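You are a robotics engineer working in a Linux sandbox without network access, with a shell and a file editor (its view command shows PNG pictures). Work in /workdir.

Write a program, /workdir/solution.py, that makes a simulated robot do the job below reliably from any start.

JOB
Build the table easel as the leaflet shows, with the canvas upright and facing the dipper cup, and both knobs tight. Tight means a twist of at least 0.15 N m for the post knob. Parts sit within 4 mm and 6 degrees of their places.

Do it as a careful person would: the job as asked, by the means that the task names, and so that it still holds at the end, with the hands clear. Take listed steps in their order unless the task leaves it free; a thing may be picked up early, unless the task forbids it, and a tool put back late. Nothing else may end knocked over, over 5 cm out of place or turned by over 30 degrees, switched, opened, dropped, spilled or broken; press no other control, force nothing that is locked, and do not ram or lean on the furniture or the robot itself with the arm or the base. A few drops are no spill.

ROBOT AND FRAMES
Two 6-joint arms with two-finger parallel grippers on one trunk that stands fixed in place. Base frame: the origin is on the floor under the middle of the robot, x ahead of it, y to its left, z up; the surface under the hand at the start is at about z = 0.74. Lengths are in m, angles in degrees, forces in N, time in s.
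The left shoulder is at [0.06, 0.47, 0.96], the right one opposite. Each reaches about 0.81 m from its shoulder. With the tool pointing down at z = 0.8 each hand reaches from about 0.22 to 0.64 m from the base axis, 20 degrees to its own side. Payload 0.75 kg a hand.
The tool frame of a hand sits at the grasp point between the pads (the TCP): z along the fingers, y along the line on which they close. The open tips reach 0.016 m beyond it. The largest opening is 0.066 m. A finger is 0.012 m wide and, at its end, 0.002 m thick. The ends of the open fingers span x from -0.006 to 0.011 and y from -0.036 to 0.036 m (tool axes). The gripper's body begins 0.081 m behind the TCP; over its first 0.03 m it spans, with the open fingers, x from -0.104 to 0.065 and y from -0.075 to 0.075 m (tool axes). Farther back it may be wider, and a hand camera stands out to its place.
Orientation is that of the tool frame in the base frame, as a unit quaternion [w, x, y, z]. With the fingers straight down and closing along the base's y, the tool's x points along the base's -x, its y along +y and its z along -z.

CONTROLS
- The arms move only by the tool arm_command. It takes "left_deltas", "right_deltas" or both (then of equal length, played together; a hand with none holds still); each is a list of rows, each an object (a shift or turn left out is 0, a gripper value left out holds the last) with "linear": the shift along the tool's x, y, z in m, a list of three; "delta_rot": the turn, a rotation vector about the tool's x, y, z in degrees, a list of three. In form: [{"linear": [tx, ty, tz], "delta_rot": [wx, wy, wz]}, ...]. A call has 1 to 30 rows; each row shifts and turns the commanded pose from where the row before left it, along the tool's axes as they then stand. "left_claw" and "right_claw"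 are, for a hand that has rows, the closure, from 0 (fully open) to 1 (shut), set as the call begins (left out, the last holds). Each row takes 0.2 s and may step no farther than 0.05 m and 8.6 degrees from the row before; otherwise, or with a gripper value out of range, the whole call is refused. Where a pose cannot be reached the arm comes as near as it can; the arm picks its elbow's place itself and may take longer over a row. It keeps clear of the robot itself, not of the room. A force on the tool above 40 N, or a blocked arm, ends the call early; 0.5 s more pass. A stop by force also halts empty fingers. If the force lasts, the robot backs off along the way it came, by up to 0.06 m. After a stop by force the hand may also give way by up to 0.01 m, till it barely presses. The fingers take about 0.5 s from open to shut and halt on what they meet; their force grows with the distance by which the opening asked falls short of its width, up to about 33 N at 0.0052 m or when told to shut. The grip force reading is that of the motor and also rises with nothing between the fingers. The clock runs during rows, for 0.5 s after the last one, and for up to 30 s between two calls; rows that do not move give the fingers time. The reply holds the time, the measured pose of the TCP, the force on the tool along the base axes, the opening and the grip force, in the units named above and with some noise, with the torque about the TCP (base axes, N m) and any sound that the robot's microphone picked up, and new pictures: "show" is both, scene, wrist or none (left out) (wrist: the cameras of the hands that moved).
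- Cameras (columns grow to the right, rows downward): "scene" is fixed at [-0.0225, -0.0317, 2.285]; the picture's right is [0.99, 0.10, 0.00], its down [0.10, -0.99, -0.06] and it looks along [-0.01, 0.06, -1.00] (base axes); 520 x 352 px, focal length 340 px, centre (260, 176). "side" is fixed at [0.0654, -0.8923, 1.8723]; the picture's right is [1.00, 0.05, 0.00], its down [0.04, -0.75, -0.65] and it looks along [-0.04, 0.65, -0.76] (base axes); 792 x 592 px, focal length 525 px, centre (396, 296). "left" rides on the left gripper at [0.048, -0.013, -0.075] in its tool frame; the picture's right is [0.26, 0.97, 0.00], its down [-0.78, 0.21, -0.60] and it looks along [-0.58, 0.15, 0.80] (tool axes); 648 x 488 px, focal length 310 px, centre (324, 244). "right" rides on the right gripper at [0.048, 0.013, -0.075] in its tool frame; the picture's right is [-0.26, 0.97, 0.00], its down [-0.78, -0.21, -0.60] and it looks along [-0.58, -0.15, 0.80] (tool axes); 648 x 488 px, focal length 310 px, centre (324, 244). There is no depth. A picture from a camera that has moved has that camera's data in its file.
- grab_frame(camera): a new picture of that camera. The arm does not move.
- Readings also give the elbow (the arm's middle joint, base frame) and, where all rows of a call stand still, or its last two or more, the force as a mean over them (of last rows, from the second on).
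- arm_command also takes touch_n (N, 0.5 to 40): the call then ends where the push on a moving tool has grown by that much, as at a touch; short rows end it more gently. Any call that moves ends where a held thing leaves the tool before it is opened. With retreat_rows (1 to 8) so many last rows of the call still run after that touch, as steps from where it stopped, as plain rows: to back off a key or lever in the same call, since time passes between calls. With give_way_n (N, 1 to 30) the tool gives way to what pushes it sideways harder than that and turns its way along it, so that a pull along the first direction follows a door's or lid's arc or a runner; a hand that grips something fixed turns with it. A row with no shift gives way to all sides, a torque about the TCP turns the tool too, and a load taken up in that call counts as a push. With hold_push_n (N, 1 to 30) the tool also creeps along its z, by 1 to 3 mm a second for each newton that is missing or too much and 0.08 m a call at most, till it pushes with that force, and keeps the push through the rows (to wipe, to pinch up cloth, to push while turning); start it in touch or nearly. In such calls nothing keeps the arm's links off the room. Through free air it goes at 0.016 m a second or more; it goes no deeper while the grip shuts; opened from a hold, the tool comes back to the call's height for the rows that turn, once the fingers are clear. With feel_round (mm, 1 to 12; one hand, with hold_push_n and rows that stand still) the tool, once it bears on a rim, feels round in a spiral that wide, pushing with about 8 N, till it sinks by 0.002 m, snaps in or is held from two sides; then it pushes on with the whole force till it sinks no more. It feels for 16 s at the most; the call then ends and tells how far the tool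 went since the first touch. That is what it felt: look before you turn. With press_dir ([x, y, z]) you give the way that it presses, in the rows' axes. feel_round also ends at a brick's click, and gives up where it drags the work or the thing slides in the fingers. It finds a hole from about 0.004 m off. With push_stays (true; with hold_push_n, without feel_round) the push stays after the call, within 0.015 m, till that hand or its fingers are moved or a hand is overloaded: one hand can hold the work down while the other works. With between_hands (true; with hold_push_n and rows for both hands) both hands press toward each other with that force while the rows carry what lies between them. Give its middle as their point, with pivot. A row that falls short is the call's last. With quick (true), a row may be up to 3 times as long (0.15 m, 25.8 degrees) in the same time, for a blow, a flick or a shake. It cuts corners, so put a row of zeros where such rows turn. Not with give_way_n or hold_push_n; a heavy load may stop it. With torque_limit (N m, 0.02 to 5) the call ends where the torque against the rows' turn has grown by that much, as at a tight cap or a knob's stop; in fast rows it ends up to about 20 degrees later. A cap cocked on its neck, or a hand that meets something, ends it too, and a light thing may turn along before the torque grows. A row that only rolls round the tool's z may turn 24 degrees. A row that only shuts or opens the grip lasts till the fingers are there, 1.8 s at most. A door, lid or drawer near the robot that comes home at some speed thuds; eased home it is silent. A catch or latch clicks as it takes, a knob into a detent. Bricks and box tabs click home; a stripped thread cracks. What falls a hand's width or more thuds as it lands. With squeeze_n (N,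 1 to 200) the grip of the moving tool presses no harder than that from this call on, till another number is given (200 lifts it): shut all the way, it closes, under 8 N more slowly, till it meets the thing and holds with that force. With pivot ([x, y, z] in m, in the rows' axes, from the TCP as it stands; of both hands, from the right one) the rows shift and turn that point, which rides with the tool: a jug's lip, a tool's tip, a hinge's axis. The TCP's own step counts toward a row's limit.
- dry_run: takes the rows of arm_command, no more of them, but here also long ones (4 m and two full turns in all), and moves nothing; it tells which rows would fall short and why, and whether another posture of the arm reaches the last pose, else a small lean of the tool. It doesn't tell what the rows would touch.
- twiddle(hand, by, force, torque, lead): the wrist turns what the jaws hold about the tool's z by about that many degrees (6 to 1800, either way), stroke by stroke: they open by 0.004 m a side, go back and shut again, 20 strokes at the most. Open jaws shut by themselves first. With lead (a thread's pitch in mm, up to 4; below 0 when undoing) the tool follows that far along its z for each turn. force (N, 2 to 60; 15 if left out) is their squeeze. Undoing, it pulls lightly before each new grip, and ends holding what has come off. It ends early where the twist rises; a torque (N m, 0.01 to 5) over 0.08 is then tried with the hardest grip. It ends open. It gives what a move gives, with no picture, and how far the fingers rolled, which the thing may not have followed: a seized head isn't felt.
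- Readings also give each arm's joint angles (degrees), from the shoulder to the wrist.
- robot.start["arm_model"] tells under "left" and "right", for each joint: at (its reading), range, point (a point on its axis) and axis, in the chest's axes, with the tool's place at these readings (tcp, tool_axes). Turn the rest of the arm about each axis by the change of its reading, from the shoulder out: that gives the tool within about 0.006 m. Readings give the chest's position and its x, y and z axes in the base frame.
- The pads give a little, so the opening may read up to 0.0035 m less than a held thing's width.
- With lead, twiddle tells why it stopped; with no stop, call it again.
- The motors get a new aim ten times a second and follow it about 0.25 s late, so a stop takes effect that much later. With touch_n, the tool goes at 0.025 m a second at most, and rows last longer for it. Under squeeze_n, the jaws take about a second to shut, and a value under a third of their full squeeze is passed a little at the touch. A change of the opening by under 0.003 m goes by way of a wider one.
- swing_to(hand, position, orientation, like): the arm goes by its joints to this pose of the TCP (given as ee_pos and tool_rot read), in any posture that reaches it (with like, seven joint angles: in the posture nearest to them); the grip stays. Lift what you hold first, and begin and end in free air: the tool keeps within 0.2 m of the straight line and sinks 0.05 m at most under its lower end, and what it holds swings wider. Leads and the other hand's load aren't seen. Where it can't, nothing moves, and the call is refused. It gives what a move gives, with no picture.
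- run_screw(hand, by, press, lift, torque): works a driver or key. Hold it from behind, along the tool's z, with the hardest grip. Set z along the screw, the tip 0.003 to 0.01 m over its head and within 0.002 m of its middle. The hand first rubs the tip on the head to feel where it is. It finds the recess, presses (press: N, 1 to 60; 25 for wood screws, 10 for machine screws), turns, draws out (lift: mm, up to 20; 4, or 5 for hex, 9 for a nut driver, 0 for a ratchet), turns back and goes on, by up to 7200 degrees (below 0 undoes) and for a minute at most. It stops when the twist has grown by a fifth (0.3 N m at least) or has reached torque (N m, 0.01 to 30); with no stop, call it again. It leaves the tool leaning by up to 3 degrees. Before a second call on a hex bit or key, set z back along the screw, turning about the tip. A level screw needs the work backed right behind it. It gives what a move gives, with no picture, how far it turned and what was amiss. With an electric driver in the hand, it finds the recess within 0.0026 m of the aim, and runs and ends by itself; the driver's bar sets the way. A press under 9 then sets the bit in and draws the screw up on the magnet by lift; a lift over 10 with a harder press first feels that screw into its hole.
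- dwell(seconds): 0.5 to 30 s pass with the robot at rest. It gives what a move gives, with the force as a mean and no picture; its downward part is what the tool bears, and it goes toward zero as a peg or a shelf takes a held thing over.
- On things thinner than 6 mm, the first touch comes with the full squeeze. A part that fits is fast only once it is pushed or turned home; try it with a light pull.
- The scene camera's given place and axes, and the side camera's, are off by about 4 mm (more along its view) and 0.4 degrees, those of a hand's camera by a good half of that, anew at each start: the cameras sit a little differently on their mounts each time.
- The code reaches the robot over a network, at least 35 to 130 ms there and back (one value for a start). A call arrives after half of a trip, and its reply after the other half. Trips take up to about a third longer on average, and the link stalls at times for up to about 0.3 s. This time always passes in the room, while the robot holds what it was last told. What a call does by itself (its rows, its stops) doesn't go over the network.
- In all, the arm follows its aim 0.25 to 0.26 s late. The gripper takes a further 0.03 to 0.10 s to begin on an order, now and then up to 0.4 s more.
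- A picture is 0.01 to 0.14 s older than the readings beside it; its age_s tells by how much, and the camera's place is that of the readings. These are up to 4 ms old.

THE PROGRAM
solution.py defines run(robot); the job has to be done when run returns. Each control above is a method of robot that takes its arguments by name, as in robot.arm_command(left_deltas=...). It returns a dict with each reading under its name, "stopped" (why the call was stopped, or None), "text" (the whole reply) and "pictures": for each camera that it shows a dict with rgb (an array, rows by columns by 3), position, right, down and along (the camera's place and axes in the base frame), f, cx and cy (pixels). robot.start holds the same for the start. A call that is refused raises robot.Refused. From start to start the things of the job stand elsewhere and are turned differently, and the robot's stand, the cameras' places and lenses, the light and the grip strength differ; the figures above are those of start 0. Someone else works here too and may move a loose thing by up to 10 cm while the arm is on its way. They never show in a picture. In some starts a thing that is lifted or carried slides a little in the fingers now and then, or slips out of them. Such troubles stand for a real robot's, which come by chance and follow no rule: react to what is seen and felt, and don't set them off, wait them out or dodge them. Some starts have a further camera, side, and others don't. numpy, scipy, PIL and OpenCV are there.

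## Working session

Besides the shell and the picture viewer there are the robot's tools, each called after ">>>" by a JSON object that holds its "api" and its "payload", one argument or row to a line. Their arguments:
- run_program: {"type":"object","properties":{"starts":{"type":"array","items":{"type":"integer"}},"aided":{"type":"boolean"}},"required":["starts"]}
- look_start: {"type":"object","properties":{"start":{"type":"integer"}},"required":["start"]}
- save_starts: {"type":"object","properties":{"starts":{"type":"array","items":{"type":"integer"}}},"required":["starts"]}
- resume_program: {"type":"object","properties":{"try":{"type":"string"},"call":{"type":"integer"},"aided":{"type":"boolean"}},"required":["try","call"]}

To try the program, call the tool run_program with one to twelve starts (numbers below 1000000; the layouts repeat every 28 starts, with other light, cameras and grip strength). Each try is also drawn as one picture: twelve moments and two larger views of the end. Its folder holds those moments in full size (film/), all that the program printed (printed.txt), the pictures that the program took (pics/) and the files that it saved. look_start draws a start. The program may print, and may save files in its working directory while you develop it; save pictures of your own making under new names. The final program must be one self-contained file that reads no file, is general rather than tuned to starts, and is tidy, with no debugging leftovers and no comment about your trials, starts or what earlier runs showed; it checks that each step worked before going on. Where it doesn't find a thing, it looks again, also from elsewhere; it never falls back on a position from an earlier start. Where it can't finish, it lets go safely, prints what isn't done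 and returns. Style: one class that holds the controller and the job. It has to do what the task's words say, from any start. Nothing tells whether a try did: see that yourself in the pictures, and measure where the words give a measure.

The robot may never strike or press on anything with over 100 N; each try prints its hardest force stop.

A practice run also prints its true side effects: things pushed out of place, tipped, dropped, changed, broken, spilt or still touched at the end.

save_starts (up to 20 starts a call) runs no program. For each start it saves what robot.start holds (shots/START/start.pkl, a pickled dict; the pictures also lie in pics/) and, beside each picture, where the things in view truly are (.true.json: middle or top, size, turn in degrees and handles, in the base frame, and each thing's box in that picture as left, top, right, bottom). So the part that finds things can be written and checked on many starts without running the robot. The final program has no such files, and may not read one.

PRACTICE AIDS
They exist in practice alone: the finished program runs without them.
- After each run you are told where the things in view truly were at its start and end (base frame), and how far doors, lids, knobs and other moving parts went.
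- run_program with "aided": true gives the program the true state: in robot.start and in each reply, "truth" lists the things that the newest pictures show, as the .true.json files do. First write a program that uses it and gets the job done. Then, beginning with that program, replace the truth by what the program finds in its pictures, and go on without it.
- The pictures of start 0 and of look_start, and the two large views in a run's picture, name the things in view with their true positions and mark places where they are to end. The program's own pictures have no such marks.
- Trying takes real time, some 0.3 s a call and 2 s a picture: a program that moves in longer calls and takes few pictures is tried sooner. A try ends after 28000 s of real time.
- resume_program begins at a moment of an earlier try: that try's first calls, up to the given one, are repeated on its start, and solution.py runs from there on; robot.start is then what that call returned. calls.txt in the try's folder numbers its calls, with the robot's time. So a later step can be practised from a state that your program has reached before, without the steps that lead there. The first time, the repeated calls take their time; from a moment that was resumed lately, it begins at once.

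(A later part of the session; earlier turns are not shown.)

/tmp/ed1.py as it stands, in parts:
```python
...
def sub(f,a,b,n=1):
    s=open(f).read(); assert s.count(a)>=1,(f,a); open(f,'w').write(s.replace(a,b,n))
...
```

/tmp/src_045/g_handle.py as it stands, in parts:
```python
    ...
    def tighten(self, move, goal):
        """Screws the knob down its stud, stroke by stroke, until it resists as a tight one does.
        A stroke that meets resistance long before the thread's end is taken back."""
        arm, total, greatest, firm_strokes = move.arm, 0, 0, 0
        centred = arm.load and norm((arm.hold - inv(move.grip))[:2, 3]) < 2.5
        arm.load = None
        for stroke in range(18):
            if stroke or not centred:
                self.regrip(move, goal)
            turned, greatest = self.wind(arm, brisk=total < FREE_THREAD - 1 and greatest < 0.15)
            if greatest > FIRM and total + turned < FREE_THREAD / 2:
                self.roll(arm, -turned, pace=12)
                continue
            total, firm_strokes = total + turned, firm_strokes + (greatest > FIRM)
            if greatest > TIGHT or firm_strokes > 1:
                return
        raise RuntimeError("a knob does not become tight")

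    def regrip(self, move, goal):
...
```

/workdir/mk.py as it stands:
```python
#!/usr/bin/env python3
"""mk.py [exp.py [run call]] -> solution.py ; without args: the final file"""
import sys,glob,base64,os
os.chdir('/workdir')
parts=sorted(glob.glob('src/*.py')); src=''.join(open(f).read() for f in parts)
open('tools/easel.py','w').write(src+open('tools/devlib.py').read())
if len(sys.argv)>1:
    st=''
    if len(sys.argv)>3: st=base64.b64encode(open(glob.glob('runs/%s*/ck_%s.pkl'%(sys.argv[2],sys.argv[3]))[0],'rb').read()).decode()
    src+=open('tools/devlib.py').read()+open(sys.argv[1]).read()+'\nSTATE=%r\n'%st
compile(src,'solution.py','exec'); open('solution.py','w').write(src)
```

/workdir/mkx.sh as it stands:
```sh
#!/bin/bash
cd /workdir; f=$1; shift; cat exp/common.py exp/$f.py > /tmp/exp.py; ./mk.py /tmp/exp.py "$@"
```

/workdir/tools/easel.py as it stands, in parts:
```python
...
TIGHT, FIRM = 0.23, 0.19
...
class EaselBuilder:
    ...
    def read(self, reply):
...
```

View /workdir/view/b.png

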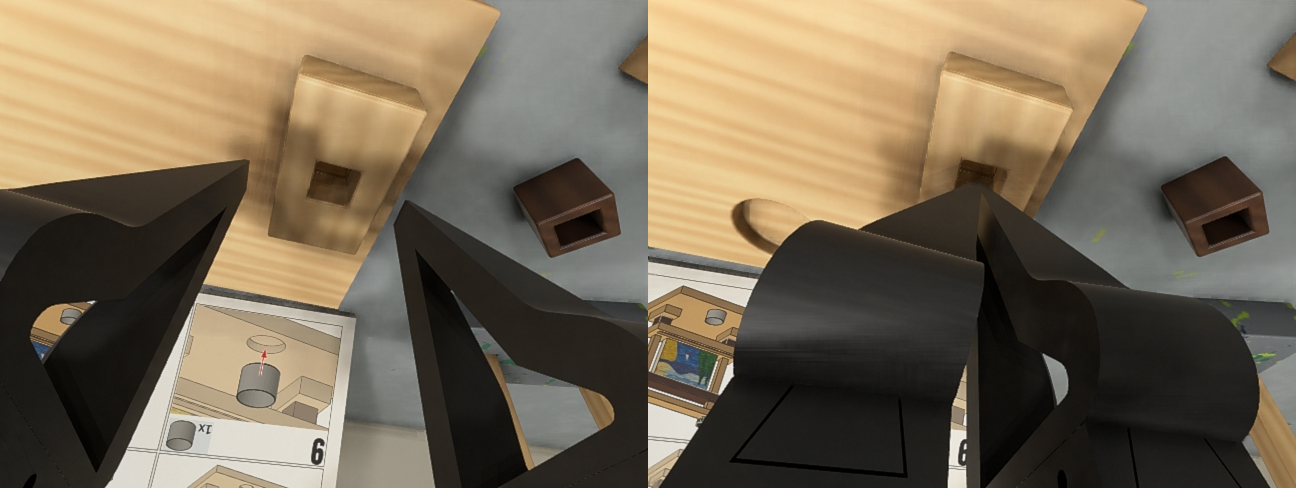

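```bash
cd /workdir; cat src/b_arm.py | sed -n 1,85p; cat runs/046_start420/pics/288_left.json; cat /tmp/u9.py; sed -n 1,200p exp/common.py | cut -c1-220 | head -90
```

```text
# ---------------------------------------------------------------- the arms

HANDS = ("left", "right")
SIDE = {"left": -1, "right": 1}
SHOULDER = {"left": (60, 470, 960), "right": (60, -470, 960)}
CAMERA = {"left": twist([47.6, -12.6, -74.8, -31.16, -23.97, 72.48]),
          "right": twist([47.6, 12.6, -74.8, -25.67, -33.37, 100.87])}
LOWEST = np.array([-60, -95, 24, -168, -100, -168])
HIGHEST = np.array([150, 69, 160, 168, 121, 168])
PARKED = np.array([10.0, -30, 95, 0, 100, 0])
TRAVEL = np.array([7, 7, 6, 3, 3, 1.5])  # how far a degree of each joint moves hand or load
FULL_OPENING = 66.0
PAD = (3.0, 0.0, 6.0)
STAND_ZONES = np.array([(-400, 180, -800, 800, 0, 845), (-400, 185, 350, 590, 0, 865),
                        (-400, 185, -590, -350, 0, 865), (-400, 145, 385, 555, 0, 1010),
                        (-400, 145, -555, -385, 0, 1010), (-400, 20, -80, 80, 0, 2000)])

# One finger, y counted outward from its pad: two convex pieces as its camera sees it.
FINGER_OUTLINE = (
    np.array([(-2, 0, 16), (8, 0, 16), (8, 2, 16), (-14, 2, -60), (18, 24, -32), (-10, 60, -60)]),
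    np.array([(4, 2, -30), (24, 27, -40), (28, 26, -49), (0, 3, -60), (0, 60, -60)]))
# Balls (x, y, z, radius) that fill a finger, and the rest of the right hand.
FINGER_BALLS = np.array([
    (0, 2, 14, 2), (6, 2, 14, 2), (0, 3, 7, 4), (7, 3, 7, 4), (-1, 5, -3, 6), (8, 5, -3, 6),
    (-1, 8, -15, 8), (10, 8, -15, 8), (-2, 13, -30, 12), (14, 13, -30, 12),
    (-8, 16, -48, 15), (17, 16, -44, 15)], float)
HAND_BALLS = np.vstack([
    grid((-8, 8), span(60, 15), -81, 17),
    grid((50, 60), 13, (-77, -88), 9), [(32, 13, -85, 7)],
    [(x, y, z, 11) for x, z in ((-99, -113), (-103, -120), (-85, -120), (-74, -129), (-55, -126))
     for y in (-11, 0, 11)],
    [(-14, 0, -112, 30), (-5, 0, -145, 32), (0, 0, -175, 36), (0, 0, -205, 42)]])


def links(hand, joints):
    """Poses of the upper arm, the forearm and the tool."""
    side, q = SIDE[hand], np.moveaxis(np.asarray(joints, float), -1, 0)
    upper = shift(*SHOULDER[hand]) @ turn(Z, side * q[0]) @ turn(Y, q[1])
    fore = upper @ shift(60, 0, 300) @ turn(Y, q[2] - 90)
    wrist = fore @ shift(300, 0, 0) @ turn(X, side * q[3]) @ turn(Y, q[4]) @ turn(X, side * q[5])
    return upper, fore, wrist @ shift(200, 0, 0) @ turn(Y, 90)


def tool_pose(hand, joints):
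    return links(hand, joints)[2]


def joint_angles(hand, tool, bend):
    """Joints for tool poses, with the wrist bent up (-1) or down (+1); NaN out of reach."""
    side, upper, fore = SIDE[hand], np.hypot(60, 300), 300.0
    wrist = tool[..., :3, 3] - 200 * tool[..., :3, 2] - SHOULDER[hand]
    cosine = (norm(wrist) ** 2 - upper ** 2 - fore ** 2) / (2 * upper * fore)
    elbow = np.arccos(np.where(abs(cosine) <= 1, cosine, np.nan))
    crank = np.arctan2(60, 300)
    swivel = np.degrees(np.arctan2(wrist[..., 1], wrist[..., 0]))
    q2 = np.degrees(np.arctan2(norm(wrist[..., :2]), wrist[..., 2]) - crank
                    - np.arctan2(fore * np.sin(elbow), upper + fore * np.cos(elbow)))
    q3 = np.degrees(elbow + crank)
    m = turn(Y, 90 - q2 - q3) @ turn(Z, -swivel) @ tool @ turn(Y, -90)
    q4 = np.degrees(np.arctan2(bend * m[..., 1, 0], -bend * m[..., 2, 0]))
    q5 = np.degrees(np.arccos(np.clip(m[..., 0, 0], -1, 1))) * bend
    q6 = np.degrees(np.arctan2(bend * m[..., 0, 1], bend * m[..., 0, 2]))
    return np.stack([side * swivel, q2, q3, side * q4, q5, side * q6], -1)


def slack(joints):
    """Degrees left to the nearest joint limit or to a straight wrist; below 0 if unusable."""
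    room = np.minimum(joints - LOWEST, HIGHEST - joints).min(-1)
    return np.nan_to_num(np.minimum(room, abs(joints[..., 4]) - 14), nan=-1.0)


def lag(hand, joints, way):
    """How far the soft joints come to rest from their aim after turning the given way."""
    upper, fore, tool = links(hand, joints)
    shoulder, elbow, wrist = upper[:3, 3], fore[:3, 3], tool[:3, 3] - 200 * tool[:3, 2]
    roll = SIDE[hand] * np.array([fore[:3, 0], tool[:3, 2]])
    pitch = (fore @ turn(X, SIDE[hand] * joints[3]))[:3, 1]
    axes = np.array([(0, 0, 1), upper[:3, 1], upper[:3, 1], roll[0], pitch, roll[1]])
    pivots = np.array([shoulder, shoulder, elbow, wrist, wrist, wrist])
    weights = ((2, 7.8, 0.3 * shoulder + 0.7 * elbow), (3, 7.4, 0.45 * elbow + 0.55 * wrist),
               (6, 6.4, wrist + tool[:3, :3] @ (-12, 0, 75)))
    load = np.zeros(6)
    for bearers, newtons, centre in weights:
        torques = np.cross(centre - pivots, (0, 0, -newtons / 1000))
        load[:bearers] += (torques * axes).sum(1)[:bearers]
{"position": [0.46, 0.0552, 0.887], "right": [-0.19, 0.9813, 0.0293], "down": [0.673, 0.1085, 0.7317], "along": [0.7148, 0.1588, -0.6809], "f": 309.7, "cx": 324.0, "cy": 244.0, "age_s": 0.129}from easel import *
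import glob,sys
d='runs/'+sys.argv[1]; a,b=int(sys.argv[2]),int(sys.argv[3])
moves,meta,log=pickle.load(open(d+'/trace.pkl','rb'))
L={n:r for n,name,k,r in log}
for n,kind,hand,q0,a0,aims,q1,ld in moves:
    if a<=n<=b:
        r=L[n]; T=tool_pose(hand,q1); print(n,kind,hand[0],ld,q1.round(0),T[:3,3].round(0),'miss',(T[:3,3]-tool_pose(hand,aims[-1])[:3,3]).round(0),r[hand+'_ft_force'],'w %.1f'%(r[hand+'_gripper_width']*1000),r[hand+'_grasp_force'],'t %.1f'%r['time'],[l for l in r['text'].split('\n') if 'ound' in l or 'heard' in l])
import resource
class Com(Base):
    def err(s,arm,goal,pt=(0,0,0)):
        T=s.tool(arm); return np.r_[(apply(T,np.array([pt]))-apply(goal,np.array([pt])))[0],untwist(T@inv(goal))[3:]]
    def F(s,arm): return s.robot.last[arm.hand+'_ft_force']
    def look(s,*arms):
        s.looked=EaselBuilder.look(s,*arms); return s.looked
    def vs(s,t):
        T=[tpose(x) for x in s.robot.seen.values() if KIND.get(x['name'])==t.kind]
        if not T: return ''
        P=min(T,key=lambda P:norm(P[:3,3]-t.pose[:3,3])); p=t.shape.period
        return 'err %.0f/%.0f'%(norm((P-t.pose)[:3,3]),abs((heading(inv(P)@t.pose)+p/2)%p-p/2))
    def find(s,kind,lying,*a):
        t=EaselBuilder.find(s,kind,lying,*a); s.p('find',kind,t.pose[:3,3].round(0),'%.0f m %.2f s %.2f/%.0f'%(heading(t.pose),t.merit,t.support,t.shown),s.vs(t),'' if is_level(lying) else 'roll %.0f pitch %.0f'%(roll_of
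    def add(s,t,views):
        EaselBuilder.add(s,t,views)
        if t.kind=='holder': s.p('posts',['%.2f'%p.support for p in s.get('post')])
    def seek(s,lost):
        s.ck('seek '+lost.kind); s.p('  at',lost.pose[:3,3].round(0))
        try: EaselBuilder.seek(s,lost)
        finally: s.tr(lost.kind)
    def calibrate(s):
        r=EaselBuilder.calibrate(s); s.p('calib',len(r),'med %.1f max %.1f'%(np.median(r),r.max()),r[-2:].round(1)); return r
    def locate(s,t,views):
        T=t.pose
        try: EaselBuilder.locate(s,t,views)
        finally: s.p('  locate',t.kind,untwist(inv(T)@t.pose)[[0,1,2,5]].round(1),'sup %.2f/%.0f'%(t.support,t.shown),s.vs(t)); s.show(views,[t])
    def take(s,m):
        s.p('take',m.thing.kind,m.arm.hand,'cost %.0f tilt %.0f'%(m.cost,np.degrees(np.arcsin(-m.grip[2,0]))),m.thing.pose[:3,3].round(0),'final' if m.final else m.goal[:2,3]); EaselBuilder.take(s,m); s.p('  grip %.1f'%m
    def fit_easel(s,views,*others):
        F=s.foot.pose; r=EaselBuilder.fit_easel(s,views,*others); others=[o[0] for o in others]; L=[s.foot,*s.mounted()]
        f=lambda T:' '.join('%.1f'%x for x in untwist(T))
        s.p('  foot' if r else '  NOFOOT',f(inv(F)@s.foot.pose),'|',' '.join('%s %.2f/%.0f'%(x.kind,x.support,x.shown) for x in (L[:3]+L[3:][-1:]+others)),'' if others or len(L)<2 else 'SEAT '+f(inv(s.foot.pose@L[-1].sea
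    def measure(s,watchers):
        arm=watchers[0]; H=arm.hold; r=EaselBuilder.measure(s,watchers); s.p('  hold',untwist(inv(H)@arm.hold).round(1),len(watchers)); return r
    def lower(s,step,seat,watchers,tool_at):
        s.said=None; r=EaselBuilder.lower(s,step,seat,watchers,tool_at); s.p('  LOWER',step.kind,r); return r
    def height_over(s,step,seat,part):
        h=EaselBuilder.height_over(s,step,seat,part); arm=[a for a in s.arms.values() if a.load is part][0]
        if s.said!=s.robot.n:
            o=s.fitting_points(step,part.pose)-s.fitting_points(step,s.on_the_way(step,seat,h)); s.said=s.robot.n
            s.p('  h %.1f'%h,o[::3][:1+(step.kind in('ledge','clamp','rail','canvas'))].ravel().round(1),s.F(arm))
        return h
    def rub(s,arm,goal,points,radius):
        s.p('  RUB',radius); EaselBuilder.rub(s,arm,goal,points,radius)
    def settle(s,arm,goal,points=((0,0,0),),tolerance=.7):
        n=s.robot.n; EaselBuilder.settle(s,arm,goal,points,tolerance); s.p('  settled in',s.robot.n-n,(apply(s.tool(arm),np.array(points))-apply(goal,np.array(points))).ravel().round(1))
    def wind(s,arm,brisk):
        n=s.robot.n; r=EaselBuilder.wind(s,arm,brisk); s.p('  wind %.0f %.2f'%r,'%.1f'%arm.opening,s.robot.n-n,'tz %.2f'%(-s.tool(arm)[:3,2]@s.robot.last[arm.hand+'_wrist_torque'])); return r
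    def follow(s,arm,path,**o):
        r=EaselBuilder.follow(s,arm,path,**o)
        if arm.load is s.foot and s.foot: s.p('  drag lag',s.err(arm,s.tool(arm,arm.target)).round(1),s.F(arm))
        return r
    def draw_out(s,m):
        s.p('HOOK',m.thing.kind,m.arm.hand,'cost %.0f'%m.cost,m.thing.pose[:2,3].round(0),m.goal[:2,3].round(0)); EaselBuilder.draw_out(s,m)
    def plan_handover(s,part):
        g,k=EaselBuilder.plan_handover(s,part); s.p('HANDOVER',g.arm.hand,'%.0f %.0f'%(g.cost,k.cost),untwist(g.goal).round(0),k.goal[:2,3]); return g,k
    def prepare(s):
        s.ck('prepare'); return EaselBuilder.prepare(s)
    def advance(s,step):
        s.ck('step %s rss %d'%(step.kind,resource.getrusage(0).ru_maxrss/1024)); return EaselBuilder.advance(s,step)
    def choose_site(s):
        s.ck('surveyed'); EaselBuilder.choose_site(s); s.p('site',s.site[:2,3],heading(s.site),'front',s.front)
    def withdraw(s):
        if __import__('sys').exc_info()[0] is None: s.ck('withdraw')
        EaselBuilder.withdraw(s)
    def build(s):
        try:
            if not s.sightings: s.persist(s.survey,2,'calib')
            if s.site is None: s.choose_site()
            for step in s.steps:
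                if not step.part: s.persist(functools.partial(s.advance,step),8,step.kind)
        except Exception: print('TB',traceback.format_exc()[:600],traceback.format_exc()[-600:]); raise
```

```bash
cd /workdir; cat > solution.py <<'EOF'
def run(robot):
    def show(r): print([l for l in r['text'].split('\n') if not l.startswith(('right','chest'))])
    show(robot.start)
    print(robot.dry_run(left_deltas=[{'linear':[0,0,.004]}]*3)['text'])
    show(robot.arm_command(left_deltas=[{'linear':[0,0,.003]}]*3))
EOF
```

```text
(no output)
```

>>> {"api": "resume_program", "payload": {
  "try": "046_start420",
  "call": 223
}}

```text
start 420: the program ran to its end; ended at 353 s after 2 calls; force stops 0; side effects: none; picture: runs/048_start420/film.png
truly, at the start (base frame, m): easel foot middle [0.54, -0.014, 0.759], turned 92.0 degrees; easel post middle [0.609, 0.274, 0.851], turned -75.0 degrees; square collar middle [0.265, 0.368, 0.753], turned 90.0 degrees; easel post middle [0.627, 0.206, 0.851], turned -75.0 degrees; square collar middle [0.513, 0.167, 0.753], turned -35.0 degrees; grooved ledge middle [0.335, 0.044, 0.748], turned -13.0 degrees; landscape canvas middle [0.568, -0.229, 0.791], turned -82.0 degrees; clamp bar middle [0.336, -0.156, 0.748], turned -90.0 degrees; head rail middle [0.257, -0.156, 0.746], turned 97.0 degrees; dipper cup middle [0.348, 0.252, 0.754], turned -31.0 degrees; post knob middle [0.462, -0.17, 0.748], turned 167.0 degrees; post knob middle [0.405, -0.151, 0.748], turned -161.0 degrees; post holder middle [0.618, 0.24, 0.753], turned -75.0 degrees
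truly, at the end (base frame, m): easel foot middle [0.54, -0.014, 0.759], turned 92.0 degrees; easel post middle [0.609, 0.274, 0.851], turned -75.0 degrees; square collar middle [0.265, 0.368, 0.753], turned 90.0 degrees; easel post middle [0.627, 0.206, 0.851], turned -75.0 degrees; square collar middle [0.513, 0.167, 0.753], turned -35.0 degrees; grooved ledge middle [0.441, 0.249, 0.748], turned -90.0 degrees; landscape canvas middle [0.568, -0.229, 0.791], turned -82.0 degrees; clamp bar middle [0.391, -0.25, 0.748], turned -30.0 degrees; head rail middle [0.415, -0.326, 0.746], turned -30.0 degrees; dipper cup middle [0.348, 0.252, 0.754], turned -31.0 degrees; post knob middle [0.462, -0.17, 0.748], turned 167.0 degrees; post knob middle [0.267, 0.149, 0.748], turned 83.0 degrees; post holder middle [0.618, 0.24, 0.753], turned -75.0 degrees; leaflet middle [0.751, -0.082, 0.873], turned -86.0 degrees; canvas rest middle [0.568, -0.229, 0.748], turned -82.0 degrees
['time: 351.6', 'left_ee_pos: [0.5226, 0.0683, 0.7937]', 'left_tool_rot: [0.085, 0.032, 0.995, 0.034]', 'left_ft_force: [-3.8, 3.2, 0.3]', 'left_wrist_torque: [-0.01, 0.04, 0.04]', 'left_gripper_width: 0.0503', 'left_grasp_force: 0.1', 'left_joint angles: [44.0, 65.9, 0.0, 31.3, -9.6, 78.3, 41.9]', 'left_elbow: [0.2744, 0.2628, 1.0288]', "left joints allow a turn about the tool's z of: [210.0, -130.0]"]
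every row is in reach
['time: 352.9', 'left_ee_pos: [0.524, 0.069, 0.7868]', 'left_tool_rot: [0.085, 0.032, 0.995, 0.034]', 'left_ft_force: [-2.4, 1.7, 0.7]', 'left_wrist_torque: [0.02, 0.11, 0.0]', 'left_gripper_width: 0.0503', 'left_grasp_force: 0.0', 'left_joint angles: [43.9, 66.6, 0.0, 31.3, -9.6, 77.5, 41.9]', 'left_elbow: [0.2746, 0.2627, 1.0233]', "left joints allow a turn about the tool's z of: [210.0, -130.0]"]
```

```bash
cd /workdir; ./mk.py; cmp solution.py /tmp/solution_046.py; sed -n 85,111p src/b_arm.py
```

```text
        load[:bearers] += (torques * axes).sum(1)[:bearers]
    sag = (0, .15, .15, 0, -.1, 0) + load * (0, .148, .087, 1.1, .9, 2)
    friction = (.14, .2, .05, .24, .24, .2) + abs(load) * (0, .094, .148, .2, 0, 0)
    return sag - way * friction


def hand_balls(hand, opening):
    finger = FINGER_BALLS + (0, opening / 2, 0, 0)
    return np.vstack([finger, finger * (1, -1, 1, 1), HAND_BALLS * (1, SIDE[hand], 1, 1)])


def moved_balls(pose, balls):
    centres = apply(pose, balls[:, :3])
    return np.concatenate([centres, np.broadcast_to(balls[:, 3:], centres.shape[:-1] + (1,))], -1)


def stand_gap(hand, joints, opening):
    """How far the hand stays out of the zones that the robot keeps clear round its own stand."""
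    side = opening / 2
    corners = np.vstack([grid((-6, 11), (-side - 3, side + 3), 16, 0),
                         grid((-20, 26), (-side - 25, side + 25), -45, 0),
                         grid((-20, 20), span(75, 75), -81, 0), hand_balls(hand, opening)[-21:]])
    points = apply(tool_pose(hand, joints), corners[:, :3])
    beyond = beyond_boxes(points.reshape(-1, 3).T, STAND_ZONES).max(0).min(0)
    return (beyond.reshape(points.shape[:-1]) - corners[:, 3]).min(-1)
```

```bash
cd /workdir; python3 - <<'EOF'
exec(open('/tmp/ed1.py').read())
sub('src/g_handle.py','''            if greatest > TIGHT or firm_strokes > 1:
                return
''','''            if greatest > TIGHT or firm_strokes > 1:
                print(f"A knob is tight: {greatest:.2f} N m after {total / 360:.1f} turns.")
                return
''')
EOF
./mkx.sh full
```

```text
(no output)
```

>>> {"api": "run_program", "payload": {
  "starts": [420,247,248,249,251,252,255,258,261,268,272,274],
  "aided": true
}}

```text
start 420: the program ran to its end; ended at 1488 s after 861 calls; force stops 0; side effects: none; picture: runs/049_start420/film.png
truly, at the start (base frame, m): easel foot middle [0.54, -0.014, 0.759], turned 92.0 degrees; easel post middle [0.609, 0.274, 0.851], turned -75.0 degrees; square collar middle [0.265, 0.368, 0.753], turned 90.0 degrees; easel post middle [0.627, 0.206, 0.851], turned -75.0 degrees; square collar middle [0.513, 0.167, 0.753], turned -35.0 degrees; grooved ledge middle [0.335, 0.044, 0.748], turned -13.0 degrees; landscape canvas middle [0.568, -0.229, 0.791], turned -82.0 degrees; clamp bar middle [0.336, -0.156, 0.748], turned -90.0 degrees; head rail middle [0.257, -0.156, 0.746], turned 97.0 degrees; dipper cup middle [0.348, 0.252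, 0.754], turned -31.0 degrees; post knob middle [0.462, -0.17, 0.748], turned 167.0 degrees; post knob middle [0.405, -0.151, 0.748], turned -161.0 degrees; post holder middle [0.618, 0.24, 0.753], turned -75.0 degrees
truly, at the end (base frame, m): easel foot middle [0.332, 0.0, 0.759], turned -91.0 degrees; easel post middle [0.355, 0.079, 0.855], turned 179.0 degrees; square collar middle [0.356, 0.08, 0.791], turned -91.0 degrees; easel post middle [0.352, -0.08, 0.855], turned 178.0 degrees; grooved ledge middle [0.344, 0.0, 0.812], turned -91.0 degrees; landscape canvas middle [0.354, 0.0, 0.86], turned -92.0 degrees; clamp bar middle [0.353, 0.0, 0.909], turned 89.0 degrees; head rail middle [0.353, -0.001, 0.942], turned 89.0 degrees; dipper cup middle [0.289, 0.001, 0.766], turned -123.0 degrees; post knob middle [0.352, -0.08, 0.956], turned 69.0 degrees; post knob middle [0.355, 0.079, 0.956], turned 9.0 degrees
Looking again: the foot is not where it was.
The easel is built.

start 247: the program ran to its end; ended at 1405 s after 795 calls; force stops 0; side effects: none; picture: runs/049_start247/film.png
truly, at the start (base frame, m): easel foot middle [0.435, 0.093, 0.759], turned -90.0 degrees; easel post middle [0.429, 0.395, 0.851], turned -95.0 degrees; square collar middle [0.559, 0.143, 0.753], turned 118.0 degrees; easel post middle [0.423, 0.325, 0.851], turned -95.0 degrees; square collar middle [0.714, 0.338, 0.753], turned 152.0 degrees; grooved ledge middle [0.299, 0.393, 0.748], turned 103.0 degrees; landscape canvas middle [0.501, -0.209, 0.791], turned -79.0 degrees; clamp bar middle [0.306, 0.125, 0.748], turned -100.0 degrees; head rail middle [0.301, -0.136, 0.746], turned -120.0 degrees; dipper cup middle [0.522, 0.282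, 0.754], turned -52.0 degrees; post knob middle [0.422, -0.104, 0.748], turned 1.0 degrees; post knob middle [0.423, -0.227, 0.748], turned 57.0 degrees; post holder middle [0.426, 0.36, 0.753], turned -95.0 degrees; canvas rest middle [0.501, -0.209, 0.748], turned -79.0 degrees; leaflet middle [0.743, -0.032, 0.873], turned -89.0 degrees
truly, at the end (base frame, m): easel foot middle [0.355, 0.005, 0.759], turned -88.0 degrees; easel post middle [0.374, 0.085, 0.855], turned 91.0 degrees; square collar middle [0.38, -0.075, 0.791], turned -178.0 degrees; easel post middle [0.38, -0.074, 0.855], turned 91.0 degrees; square collar middle [0.374, 0.085, 0.791], turned -178.0 degrees; grooved ledge middle [0.367, 0.005, 0.812], turned -88.0 degrees; landscape canvas middle [0.377, 0.005, 0.86], turned -88.0 degrees; clamp bar middle [0.377, 0.005, 0.909], turned -88.0 degrees; head rail middle [0.377, 0.006, 0.942], turned 93.0 degrees; dipper cup middle [0.311, 0.002, 0.766], turned 46.0 degrees; post knob middle [0.374, 0.085, 0.956], turned -12.0 degrees; post knob middle [0.38, -0.075, 0.956], turned -54.0 degrees; manikin forearm middle [0.445, -0.51, 0.784], turned -90.0 degrees
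   STOPPED 736 swing_to stopped (left hand): the held thing left the tool; the commanded pose is now the measu
Looking again: the cup slipped out of the fingers.
The easel is built.

start 248: the program ran to its end; ended at 1474 s after 812 calls; force stops 0; side effects: none; picture: runs/049_start248/film.png
truly, at the start (base frame, m): easel foot middle [0.447, 0.019, 0.759], turned 94.0 degrees; easel post middle [0.605, 0.216, 0.851], turned -60.0 degrees; square collar middle [0.609, 0.049, 0.753], turned 179.0 degrees; easel post middle [0.639, 0.155, 0.851], turned -60.0 degrees; square collar middle [0.262, 0.109, 0.753], turned 136.0 degrees; grooved ledge middle [0.441, 0.277, 0.748], turned 133.0 degrees; landscape canvas middle [0.466, -0.29, 0.791], turned -86.0 degrees; clamp bar middle [0.333, -0.238, 0.748], turned -94.0 degrees; head rail middle [0.275, -0.297, 0.746], turned -95.0 degrees; dipper cup middle [0.326, -0.088, 0.754], turned 169.0 degrees; post knob middle [0.481, -0.2, 0.748], turned 83.0 degrees; post knob middle [0.47, -0.132, 0.748], turned 131.0 degrees; canvas rest middle [0.466, -0.29, 0.748], turned -86.0 degrees; post holder middle [0.622, 0.185, 0.753], turned -60.0 degrees; leaflet middle [0.73, -0.225, 0.873], turned -91.0 degrees
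truly, at the end (base frame, m): easel foot middle [0.355, 0.0, 0.759], turned -92.0 degrees; easel post middle [0.374, -0.081, 0.855], turned 176.0 degrees; square collar middle [0.373, -0.081, 0.791], turned 88.0 degrees; easel post middle [0.379, 0.079, 0.855], turned -93.0 degrees; square collar middle [0.379, 0.079, 0.791], turned -92.0 degrees; grooved ledge middle [0.366, -0.001, 0.812], turned -92.0 degrees; landscape canvas middle [0.376, -0.001, 0.86], turned -92.0 degrees; clamp bar middle [0.376, -0.001, 0.909], turned 88.0 degrees; head rail middle [0.377, 0.0, 0.942], turned 88.0 degrees; dipper cup middle [0.31, 0.001, 0.766], turned 160.0 degrees; post knob middle [0.374, -0.081, 0.956], turned -103.0 degrees; post knob middle [0.379, 0.079, 0.956], turned 24.0 degrees
The easel is built.

start 249: the program ran to its end; ended at 1455 s after 862 calls; force stops 0; side effects: none; picture: runs/049_start249/film.png
truly, at the start (base frame, m): easel foot middle [0.485, 0.028, 0.759], turned -75.0 degrees; easel post middle [0.514, 0.295, 0.851], turned -79.0 degrees; square collar middle [0.616, 0.244, 0.753], turned -5.0 degrees; easel post middle [0.527, 0.226, 0.851], turned -79.0 degrees; square collar middle [0.586, 0.417, 0.753], turned -31.0 degrees; grooved ledge middle [0.361, 0.294, 0.748], turned 118.0 degrees; landscape canvas middle [0.587, -0.209, 0.791], turned -108.0 degrees; clamp bar middle [0.482, -0.231, 0.748], turned 85.0 degrees; head rail middle [0.315, -0.123, 0.746], turned -103.0 degrees; dipper cup middle [0.314, 0.032, 0.754], turned 25.0 degrees; post knob middle [0.414, -0.22, 0.748], turned 87.0 degrees; post knob middle [0.623, 0.143, 0.748], turned 102.0 degrees; post holder middle [0.52, 0.261, 0.753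], turned -79.0 degrees; canvas rest middle [0.587, -0.209, 0.748], turned -108.0 degrees
truly, at the end (base frame, m): easel foot middle [0.344, 0.0, 0.759], turned -89.0 degrees; easel post middle [0.365, 0.08, 0.855], turned 179.0 degrees; square collar middle [0.367, -0.08, 0.791], turned 91.0 degrees; easel post middle [0.367, -0.08, 0.855], turned 179.0 degrees; square collar middle [0.365, 0.08, 0.791], turned -179.0 degrees; grooved ledge middle [0.356, 0.0, 0.812], turned -89.0 degrees; landscape canvas middle [0.366, 0.001, 0.86], turned -89.0 degrees; clamp bar middle [0.366, 0.0, 0.909], turned -89.0 degrees; head rail middle [0.366, 0.0, 0.942], turned -89.0 degrees; dipper cup middle [0.3, -0.001, 0.766], turned -71.0 degrees; post knob middle [0.367, -0.08, 0.956], turned -10.0 degrees; post knob middle [0.365, 0.08, 0.956], turned 90.0 degrees
! REFUSED 400 swing_to it found no way there; nothing moved [58.475116685750365, -3.6551443059545745, 0.0, 104
The easel is built.

start 251: the program ran to its end; ended at 1306 s after 750 calls; force stops 0; side effects: none; picture: runs/049_start251/film.png
truly, at the start (base frame, m): easel foot middle [0.423, 0.025, 0.759], turned -84.0 degrees; easel post middle [0.607, 0.141, 0.851], turned -70.0 degrees; square collar middle [0.306, 0.268, 0.753], turned -165.0 degrees; easel post middle [0.631, 0.075, 0.851], turned -70.0 degrees; square collar middle [0.3, 0.098, 0.753], turned -176.0 degrees; grooved ledge middle [0.411, 0.293, 0.748], turned 83.0 degrees; landscape canvas middle [0.543, -0.224, 0.791], turned -81.0 degrees; clamp bar middle [0.449, -0.372, 0.748], turned -89.0 degrees; head rail middle [0.343, -0.251, 0.746], turned -96.0 degrees; dipper cup middle [0.265, -0.038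, 0.754], turned 17.0 degrees; post knob middle [0.547, -0.02, 0.748], turned -53.0 degrees; post knob middle [0.463, -0.165, 0.748], turned 67.0 degrees; post holder middle [0.619, 0.108, 0.753], turned -70.0 degrees; canvas rest middle [0.543, -0.224, 0.748], turned -81.0 degrees
truly, at the end (base frame, m): easel foot middle [0.341, 0.005, 0.759], turned -91.0 degrees; easel post middle [0.362, -0.075, 0.855], turned -92.0 degrees; square collar middle [0.364, 0.085, 0.791], turned -91.0 degrees; easel post middle [0.364, 0.085, 0.855], turned -91.0 degrees; square collar middle [0.362, -0.075, 0.791], turned -90.0 degrees; grooved ledge middle [0.353, 0.005, 0.812], turned -91.0 degrees; landscape canvas middle [0.363, 0.005, 0.86], turned -90.0 degrees; clamp bar middle [0.363, 0.005, 0.909], turned -91.0 degrees; head rail middle [0.363, 0.005, 0.942], turned 90.0 degrees; dipper cup middle [0.297, 0.006, 0.766], turned -180.0 degrees; post knob middle [0.364, 0.085, 0.956], turned 12.0 degrees; post knob middle [0.362, -0.075, 0.956], turned -116.0 degrees
The easel is built.

start 252: the program ran to its end; ended at 1544 s after 898 calls; force stops 0; side effects: none; picture: runs/049_start252/film.png
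truly, at the start (base frame, m): easel foot middle [0.54, -0.014, 0.759], turned 92.0 degrees; easel post middle [0.609, 0.274, 0.851], turned -75.0 degrees; square collar middle [0.265, 0.368, 0.753], turned 90.0 degrees; easel post middle [0.627, 0.207, 0.851], turned -75.0 degrees; square collar middle [0.513, 0.167, 0.753], turned -35.0 degrees; grooved ledge middle [0.335, 0.044, 0.748], turned -13.0 degrees; landscape canvas middle [0.568, -0.229, 0.791], turned -82.0 degrees; clamp bar middle [0.336, -0.156, 0.748], turned -90.0 degrees; head rail middle [0.257, -0.156, 0.746], turned 97.0 degrees; dipper cup middle [0.348, 0.252, 0.754], turned -31.0 degrees; post knob middle [0.463, -0.17, 0.748], turned 167.0 degrees; post knob middle [0.406, -0.151, 0.748], turned -161.0 degrees; canvas rest middle [0.568, -0.229, 0.748], turned -82.0 degrees; leaflet middle [0.751, -0.082, 0.873], turned -86.0 degrees; post holder middle [0.618, 0.24, 0.753], turned -75.0 degrees
truly, at the end (base frame, m): easel foot middle [0.335, 0.003, 0.759], turned -90.0 degrees; easel post middle [0.357, 0.083, 0.855], turned -180.0 degrees; square collar middle [0.357, 0.084, 0.791], turned -90.0 degrees; easel post middle [0.357, -0.077, 0.855], turned 178.0 degrees; square collar middle [0.357, -0.076, 0.791], turned -90.0 degrees; grooved ledge middle [0.347, 0.004, 0.812], turned -90.0 degrees; landscape canvas middle [0.357, 0.003, 0.86], turned -90.0 degrees; clamp bar middle [0.357, 0.003, 0.909], turned -90.0 degrees; head rail middle [0.357, 0.003, 0.942], turned -90.0 degrees; dipper cup middle [0.291, 0.003, 0.766], turned -36.0 degrees; post knob middle [0.357, -0.077, 0.956], turned 63.0 degrees; post knob middle [0.357, 0.083, 0.956], turned 7.0 degrees
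The easel is built.

start 255: the program ran to its end; ended at 1513 s after 869 calls; force stops 0; side effects: none; picture: runs/049_start255/film.png
truly, at the start (base frame, m): easel foot middle [0.57, 0.024, 0.759], turned -84.0 degrees; easel post middle [0.59, 0.298, 0.851], turned -84.0 degrees; square collar middle [0.508, 0.336, 0.753], turned -13.0 degrees; easel post middle [0.598, 0.228, 0.851], turned -84.0 degrees; square collar middle [0.371, 0.13, 0.753], turned 59.0 degrees; grooved ledge middle [0.379, 0.313, 0.748], turned 61.0 degrees; landscape canvas middle [0.589, -0.217, 0.791], turned -72.0 degrees; clamp bar middle [0.322, -0.292, 0.748], turned -71.0 degrees; head rail middle [0.418, -0.178, 0.746], turned 93.0 degrees; dipper cup middle [0.388, -0.034, 0.754], turned -76.0 degrees; post knob middle [0.305, -0.09, 0.748], turned 98.0 degrees; post knob middle [0.664, -0.225, 0.748], turned 2.0 degrees; canvas rest middle [0.589, -0.217, 0.748], turned -72.0 degrees
truly, at the end (base frame, m): easel foot middle [0.343, 0.004, 0.759], turned -90.0 degrees; easel post middle [0.365, 0.084, 0.855], turned 179.0 degrees; square collar middle [0.365, 0.084, 0.791], turned -90.0 degrees; easel post middle [0.365, -0.076, 0.855], turned 178.0 degrees; square collar middle [0.365, -0.076, 0.791], turned 180.0 degrees; grooved ledge middle [0.355, 0.004, 0.812], turned -90.0 degrees; landscape canvas middle [0.365, 0.004, 0.86], turned -90.0 degrees; clamp bar middle [0.365, 0.004, 0.909], turned 90.0 degrees; head rail middle [0.365, 0.004, 0.942], turned -90.0 degrees; dipper cup middle [0.299, 0.004, 0.766], turned -74.0 degrees; post knob middle [0.365, 0.084, 0.956], turned -103.0 degrees; post knob middle [0.365, -0.076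, 0.956], turned -96.0 degrees
The easel is built.

start 258: the program ran to its end; ended at 1455 s after 862 calls; force stops 0; side effects: none; picture: runs/049_start258/film.png
truly, at the start (base frame, m): easel foot middle [0.498, -0.05, 0.759], turned -90.0 degrees; easel post middle [0.492, 0.242, 0.851], turned -67.0 degrees; square collar middle [0.33, -0.076, 0.753], turned -130.0 degrees; easel post middle [0.519, 0.177, 0.851], turned -67.0 degrees; square collar middle [0.643, -0.025, 0.753], turned 1.0 degrees; grooved ledge middle [0.348, 0.261, 0.748], turned 78.0 degrees; landscape canvas middle [0.613, -0.334, 0.791], turned -54.0 degrees; clamp bar middle [0.444, -0.314, 0.748], turned -99.0 degrees; head rail middle [0.33, -0.235, 0.746], turned 88.0 degrees; dipper cup middle [0.38, 0.086, 0.754], turned -92.0 degrees; post knob middle [0.522, -0.432, 0.748], turned 133.0 degrees; post knob middle [0.58, -0.231, 0.748], turned -120.0 degrees; post holder middle [0.505, 0.21, 0.753], turned -67.0 degrees
truly, at the end (base frame, m): easel foot middle [0.365, -0.041, 0.759], turned -91.0 degrees; easel post middle [0.389, 0.039, 0.855], turned 177.0 degrees; square collar middle [0.389, 0.039, 0.791], turned 89.0 degrees; easel post middle [0.385, -0.121, 0.855], turned 177.0 degrees; square collar middle [0.385, -0.121, 0.791], turned 89.0 degrees; grooved ledge middle [0.377, -0.041, 0.812], turned -91.0 degrees; landscape canvas middle [0.387, -0.041, 0.86], turned -91.0 degrees; clamp bar middle [0.387, -0.041, 0.909], turned 89.0 degrees; head rail middle [0.388, -0.042, 0.942], turned -91.0 degrees; dipper cup middle [0.321, -0.04, 0.766], turned 78.0 degrees; post knob middle [0.385, -0.121, 0.956], turned 12.0 degrees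; post knob middle [0.389, 0.039, 0.956], turned 107.0 degrees
Looking again: the foot is not where it was.
The easel is built.

start 261: the program ran to its end; ended at 1498 s after 907 calls; force stops 0; side effects: none; picture: runs/049_start261/film.png
truly, at the start (base frame, m): easel foot middle [0.503, 0.087, 0.759], turned -82.0 degrees; easel post middle [0.506, 0.33, 0.851], turned -95.0 degrees; square collar middle [0.408, 0.364, 0.753], turned -71.0 degrees; easel post middle [0.5, 0.26, 0.851], turned -95.0 degrees; square collar middle [0.337, 0.14, 0.753], turned 120.0 degrees; grooved ledge middle [0.301, 0.283, 0.748], turned -92.0 degrees; landscape canvas middle [0.564, -0.243, 0.791], turned -108.0 degrees; clamp bar middle [0.457, -0.22, 0.748], turned 83.0 degrees; head rail middle [0.346, -0.122, 0.746], turned -76.0 degrees; dipper cup middle [0.305, 0.022, 0.754], turned 145.0 degrees; post knob middle [0.38, 0.049, 0.748], turned 164.0 degrees; post knob middle [0.482, -0.088, 0.748], turned 77.0 degrees; post holder middle [0.503, 0.295, 0.753], turned -95.0 degrees
truly, at the end (base frame, m): easel foot middle [0.338, 0.003, 0.759], turned -91.0 degrees; easel post middle [0.361, 0.083, 0.855], turned 89.0 degrees; square collar middle [0.361, 0.083, 0.791], turned -91.0 degrees; easel post middle [0.36, -0.077, 0.855], turned 178.0 degrees; square collar middle [0.36, -0.077, 0.791], turned 89.0 degrees; grooved ledge middle [0.351, 0.003, 0.812], turned -91.0 degrees; landscape canvas middle [0.361, 0.004, 0.86], turned -91.0 degrees; clamp bar middle [0.361, 0.003, 0.909], turned -91.0 degrees; head rail middle [0.36, 0.002, 0.942], turned -91.0 degrees; dipper cup middle [0.294, 0.004, 0.766], turned 129.0 degrees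; post knob middle [0.361, 0.083, 0.956], turned -113.0 degrees; post knob middle [0.36, -0.077, 0.956], turned -12.0 degrees
   STOPPED 161 arm_command stopped in row 9 (right hand): the held thing left the tool; the commanded pose is
Looking again: the rail slipped out of the fingers.
The easel is built.

start 268: the program ran to its end; ended at 1498 s after 894 calls; force stops 0; side effects: none; picture: runs/049_start268/film.png
truly, at the start (base frame, m): easel foot middle [0.559, -0.024, 0.759], turned -5.0 degrees; easel post middle [0.532, 0.31, 0.851], turned -71.0 degrees; square collar middle [0.375, 0.089, 0.753], turned -55.0 degrees; easel post middle [0.555, 0.243, 0.851], turned -71.0 degrees; square collar middle [0.702, 0.157, 0.753], turned -133.0 degrees; grooved ledge middle [0.394, 0.289, 0.748], turned 70.0 degrees; landscape canvas middle [0.602, -0.282, 0.791], turned -82.0 degrees; clamp bar middle [0.396, -0.247, 0.748], turned -94.0 degrees; head rail middle [0.328, -0.234, 0.746], turned -78.0 degrees; dipper cup middle [0.311, 0.034, 0.754], turned -6.0 degrees; post knob middle [0.48, 0.099, 0.748], turned -84.0 degrees; post knob middle [0.369, -0.07, 0.748], turned 162.0 degrees; post holder middle [0.544, 0.276, 0.753], turned -71.0 degrees
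truly, at the end (base frame, m): easel foot middle [0.358, -0.002, 0.759], turned -89.0 degrees; easel post middle [0.379, 0.078, 0.855], turned -180.0 degrees; square collar middle [0.382, -0.082, 0.791], turned 91.0 degrees; easel post middle [0.382, -0.082, 0.855], turned 179.0 degrees; square collar middle [0.379, 0.078, 0.791], turned -89.0 degrees; grooved ledge middle [0.371, -0.002, 0.812], turned -89.0 degrees; landscape canvas middle [0.381, -0.003, 0.86], turned -89.0 degrees; clamp bar middle [0.381, -0.002, 0.909], turned 91.0 degrees; head rail middle [0.381, -0.002, 0.942], turned -89.0 degrees; dipper cup middle [0.314, -0.003, 0.766], turned -170.0 degrees; post knob middle [0.379, 0.078, 0.956], turned -98.0 degrees; post knob middle [0.382, -0.082, 0.956], turned -35.0 degrees
Looking again: the foot is not where it was.
The easel is built.

start 272: the program ran to its end; ended at 1481 s after 863 calls; force stops 1, the hardest at 40 N; side effects: none; picture: runs/049_start272/film.png
truly, at the start (base frame, m): easel foot middle [0.5, 0.099, 0.759], turned -85.0 degrees; easel post middle [0.562, 0.389, 0.851], turned -82.0 degrees; square collar middle [0.327, 0.15, 0.753], turned -12.0 degrees; easel post middle [0.572, 0.319, 0.851], turned -82.0 degrees; square collar middle [0.705, 0.44, 0.753], turned -144.0 degrees; grooved ledge middle [0.438, 0.358, 0.748], turned 91.0 degrees; landscape canvas middle [0.564, -0.103, 0.791], turned -94.0 degrees; clamp bar middle [0.641, 0.059, 0.748], turned 87.0 degrees; head rail middle [0.634, -0.18, 0.746], turned -89.0 degrees; dipper cup middle [0.468, -0.084, 0.754], turned -134.0 degrees; post knob middle [0.344, 0.04, 0.748], turned -132.0 degrees; post knob middle [0.459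, -0.225, 0.748], turned -78.0 degrees; canvas rest middle [0.564, -0.103, 0.748], turned -94.0 degrees
truly, at the end (base frame, m): easel foot middle [0.35, 0.004, 0.759], turned -89.0 degrees; easel post middle [0.371, 0.084, 0.855], turned 180.0 degrees; square collar middle [0.372, -0.076, 0.791], turned 0.0 degrees; easel post middle [0.373, -0.076, 0.855], turned 179.0 degrees; square collar middle [0.371, 0.084, 0.791], turned -179.0 degrees; grooved ledge middle [0.362, 0.004, 0.812], turned -89.0 degrees; landscape canvas middle [0.372, 0.004, 0.86], turned -90.0 degrees; clamp bar middle [0.372, 0.004, 0.909], turned 91.0 degrees; head rail middle [0.372, 0.004, 0.942], turned 91.0 degrees; dipper cup middle [0.305, 0.002, 0.766], turned 128.0 degrees; post knob middle [0.371, 0.083, 0.956], turned 111.0 degrees; post knob middle [0.373, -0.076, 0.956], turned 180.0 degrees
   STOPPED 567 arm_command stopped in row 1 (right hand): the force on the tool passed its limit at 40 N (the
The easel is built.

start 274: the program ran to its end; ended at 1399 s after 851 calls; force stops 0; side effects: none; picture: runs/049_start274/film.png
truly, at the start (base frame, m): easel foot middle [0.475, 0.129, 0.759], turned 179.0 degrees; easel post middle [0.691, 0.274, 0.851], turned -80.0 degrees; square collar middle [0.572, 0.342, 0.753], turned -49.0 degrees; easel post middle [0.704, 0.205, 0.851], turned -80.0 degrees; square collar middle [0.605, 0.257, 0.753], turned -124.0 degrees; grooved ledge middle [0.405, 0.371, 0.748], turned -83.0 degrees; landscape canvas middle [0.478, -0.051, 0.791], turned -92.0 degrees; clamp bar middle [0.392, -0.097, 0.748], turned -96.0 degrees; head rail middle [0.297, -0.162, 0.746], turned -81.0 degrees; dipper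 cup middle [0.314, 0.304, 0.754], turned -69.0 degrees; post knob middle [0.665, 0.088, 0.748], turned -171.0 degrees; post knob middle [0.626, -0.061, 0.748], turned -141.0 degrees; canvas rest middle [0.478, -0.051, 0.748], turned -92.0 degrees; post holder middle [0.698, 0.239, 0.753], turned -80.0 degrees; long frame moulding middle [0.47, 0.691, 0.751], turned -2.0 degrees
truly, at the end (base frame, m): easel foot middle [0.345, 0.007, 0.759], turned -90.0 degrees; easel post middle [0.367, -0.073, 0.855], turned 178.0 degrees; square collar middle [0.367, 0.087, 0.791], turned 0.0 degrees; easel post middle [0.367, 0.087, 0.855], turned 179.0 degrees; square collar middle [0.366, -0.073, 0.791], turned -90.0 degrees; grooved ledge middle [0.357, 0.007, 0.812], turned -90.0 degrees; landscape canvas middle [0.366, 0.007, 0.86], turned -90.0 degrees; clamp bar middle [0.366, 0.007, 0.909], turned -90.0 degrees; head rail middle [0.367, 0.007, 0.942], turned -90.0 degrees; dipper cup middle [0.485, 0.405, 0.759], turned 104.0 degrees; post knob middle [0.367, 0.087, 0.956], turned 145.0 degrees; post knob middle [0.366, -0.073, 0.956], turned 35.0 degrees
! REFUSED 453 swing_to it found no way there; nothing moved [15.17354049790505, -55.410638458976194, 0.0, 95.0
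Looking again: the cup slipped out of the fingers.
Traceback (most recent call last):
Stopped: the cup was not found again.
Not done: cup.
```

```bash
cd /workdir; ./mk.py; grep -h "knob is tight" runs/049_start*/printed.txt | awk '{print $5"/"$9}' | tr '\n' ' '; echo; for s in 420 258 268; do echo == $s; grep -B3 -A6 "seek foot" runs/049_start$s/log.txt | cut -c1-170; done; echo; grep -h "locate foot" runs/04[3459]_start*/log.txt | awk '{print $(NF-2), $NF}' | tr '\n' ';'
```

```text
== 420
[230 363s] take foot right cost -143 tilt 0 [468. -14. 740.] final
[240 376s]   locate foot [ 0.  0.  0. -0.] sup 0.06/119 err 11/0
Looking again: the foot is not where it was.
[240 376s] CK seek foot cpu 28
[240 376s]   at [468. -14. 740.]
[253 389s] find foot [399.   3. 740.] 154 m 0.64 s 0.90/489 err 8/0 
    truth easel foot [0.391, 0.004, 0.759] 154.0 0 [0.74, 0.778] 
[253 389s] CK prepare cpu 29
[253 389s] take foot right cost -147 tilt 0 [399.   3. 740.] final
[256 395s]   locate foot [-0.1  0.3  0.   0. ] sup 0.92/99 err 8/0
== 258
[209 326s] take foot right cost -143 tilt 0 [499. -50. 740.] final
[218 337s]   locate foot [-0.  0.  0.  0.] sup 0.11/95 err 1/0
Looking again: the foot is not where it was.
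[218 337s] CK seek foot cpu 34
[218 337s]   at [499. -50. 740.]
[231 351s] find foot [408. -42. 740.] -86 m 0.50 s 0.81/454 err 1/0 
    truth easel foot [0.407, -0.043, 0.759] -86.0 0 [0.74, 0.778] 
[231 351s] CK prepare cpu 36
[231 351s] take foot right cost -147 tilt 0 [408. -42. 740.] final
[234 357s]   locate foot [ 0.1  0.1  0.5 -0.1] sup 0.80/58 err 2/1
== 268
[199 302s] take foot right cost -14 tilt 40 [565. -21. 740.] final
[208 313s]   locate foot [0. 0. 0. 0.] sup 0.02/55 err 7/1
Looking again: the foot is not where it was.
[208 313s] CK seek foot cpu 26
[208 313s]   at [565. -21. 740.]
[222 327s] find foot [581. -87. 740.] -5 m 0.62 s 0.93/451 err 7/1 
    truth easel foot [0.575, -0.091, 0.759] -6.0 0 [0.74, 0.778] 
[222 327s] CK prepare cpu 28
[222 327s] take foot right cost -15 tilt 40 [581. -87. 740.] final
[226 335s]   locate foot [-0.5  0.3  0.7 -0.1] sup 0.79/62 err 7/0

0.77/93 5/0;0.91/142 4/0;0.83/59 4/0;0.83/108 3/1;0.90/59 8/0;0.94/107 8/0;0.72/68 6/1;0.86/156 3/0;0.77/67 4/0;0.94/127 3/0;0.85/59 4/0;0.91/107 4/0;0.85/89 3/1;0.87/130 3/1;0.80/59 0/0;0.83/103 2/1;0.79/91 2/0;0.83/141 3/1;0.88/59 3/1;0.90/106 3/0;0.04/58 6/1;0.71/59 5/1;0.83/110 4/0;0.81/59 8/0;0.86/113 9/1;0.76/85 8/0;0.87/146 7/0;0.86/58 8/0;0.95/110 7/0;0.79/96 2/0;0.92/136 1/0;0.90/59 1/0;0.86/110 0/0;0.75/72 1/0;0.94/133 1/0;0.81/94 2/0;0.92/133 1/0;0.81/110 9/0;0.85/100 9/0;0.86/87 8/0;0.85/144 8/0;0.87/59 8/0;0.86/112 4/6;0.91/59 4/0;0.89/109 2/1;0.82/102 2/1;0.91/141 1/1;0.85/59 2/1;0.93/108 2/1;0.72/100 5/0;0.85/140 5/3;0.52/44 4/1;0.77/148 2/0;0.85/58 3/0;0.83/105 3/0;0.80/98 2/0;0.87/141 2/0;0.75/59 2/0;0.81/106 3/0;0.75/58 3/0;0.81/108 1/0;0.71/58 2/0;0.74/105 2/0;0.80/59 1/0;0.84/104 1/1;0.90/60 1/1;0.93/111 1/0;0.70/110 5/1;0.84/131 6/1;0.95/61 4/0;0.89/114 4/1;0.75/52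 2/0;0.83/153 2/0;0.84/59 4/0;0.96/105 3/0;0.85/60 3/0;0.91/111 2/0;0.95/58 3/0;0.94/102 3/0;0.75/102 3/0;0.83/141 3/0;0.93/59 5/0;0.86/108 5/0;0.21/70 5/0;0.81/60 6/0;0.81/116 6/0;0.79/60 6/0;0.79/114 6/1;0.86/59 5/1;0.89/110 5/0;0.67/58 3/1;0.91/150 1/1;0.91/62 4/0;0.93/151 4/0;0.85/58 3/1;0.98/109 4/0;0.92/58 4/0;0.84/113 4/0;0.85/93 4/0;0.86/131 4/1;0.80/101 4/0;0.95/138 3/0;0.87/59 4/0;0.95/113 4/1;0.91/59 4/1;0.94/114 4/0;0.73/60 8/0;0.91/139 7/1;0.67/61 7/1;0.81/162 7/1;0.79/101 6/1;0.81/139 6/0;0.85/59 6/0;0.80/110 7/0;0.90/60 5/0;0.84/103 6/0;0.86/75 4/0;0.92/138 5/0;0.82/100 7/1;0.85/142 9/0;0.82/58 1/0;0.85/107 0/0;0.86/59 1/0;0.96/106 0/0;0.83/91 2/0;0.82/144 3/0;0.65/62 8/1;0.83/155 5/0;0.80/64 6/1;0.92/127 3/0;0.86/101 7/1;0.90/134 7/1;0.75/68 6/1;0.87/156 7/0;0.86/113 6/0;0.89/138 7/0;0.92/58 2/0;0.85/100 2/0;0.78/92 1/0;0.82/133 1/0;0.77/102 5/0;0.83/142 4/0;0.83/59 3/0;0.87/102 4/1;0.83/108 10/0;0.86/98 9/1;0.84/85 9/0;0.75/140 10/0;0.93/59 9/0;0.95/113 7/9;0.74/47 4/2;0.87/163 2/0;0.84/101 3/0;0.91/134 2/1;0.11/95 1/0;0.80/58 2/1;0.81/107 1/0;0.77/59 3/0;0.82/160 2/1;0.86/108 2/1;0.91/142 2/0;0.92/59 1/0;0.87/110 3/0;0.02/55 7/1;0.79/62 7/0;0.91/164 7/0;0.85/55 6/1;0.84/160 6/1;0.89/59 4/0;0.90/107 5/0;0.83/58 0/0;0.84/107 1/0;0.75/55 5/1;0.92/148 4/1;0.84/67 9/1;0.90/162 9/0;0.06/119 11/0;0.92/99 8/0;0.88/138 4/21;
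```

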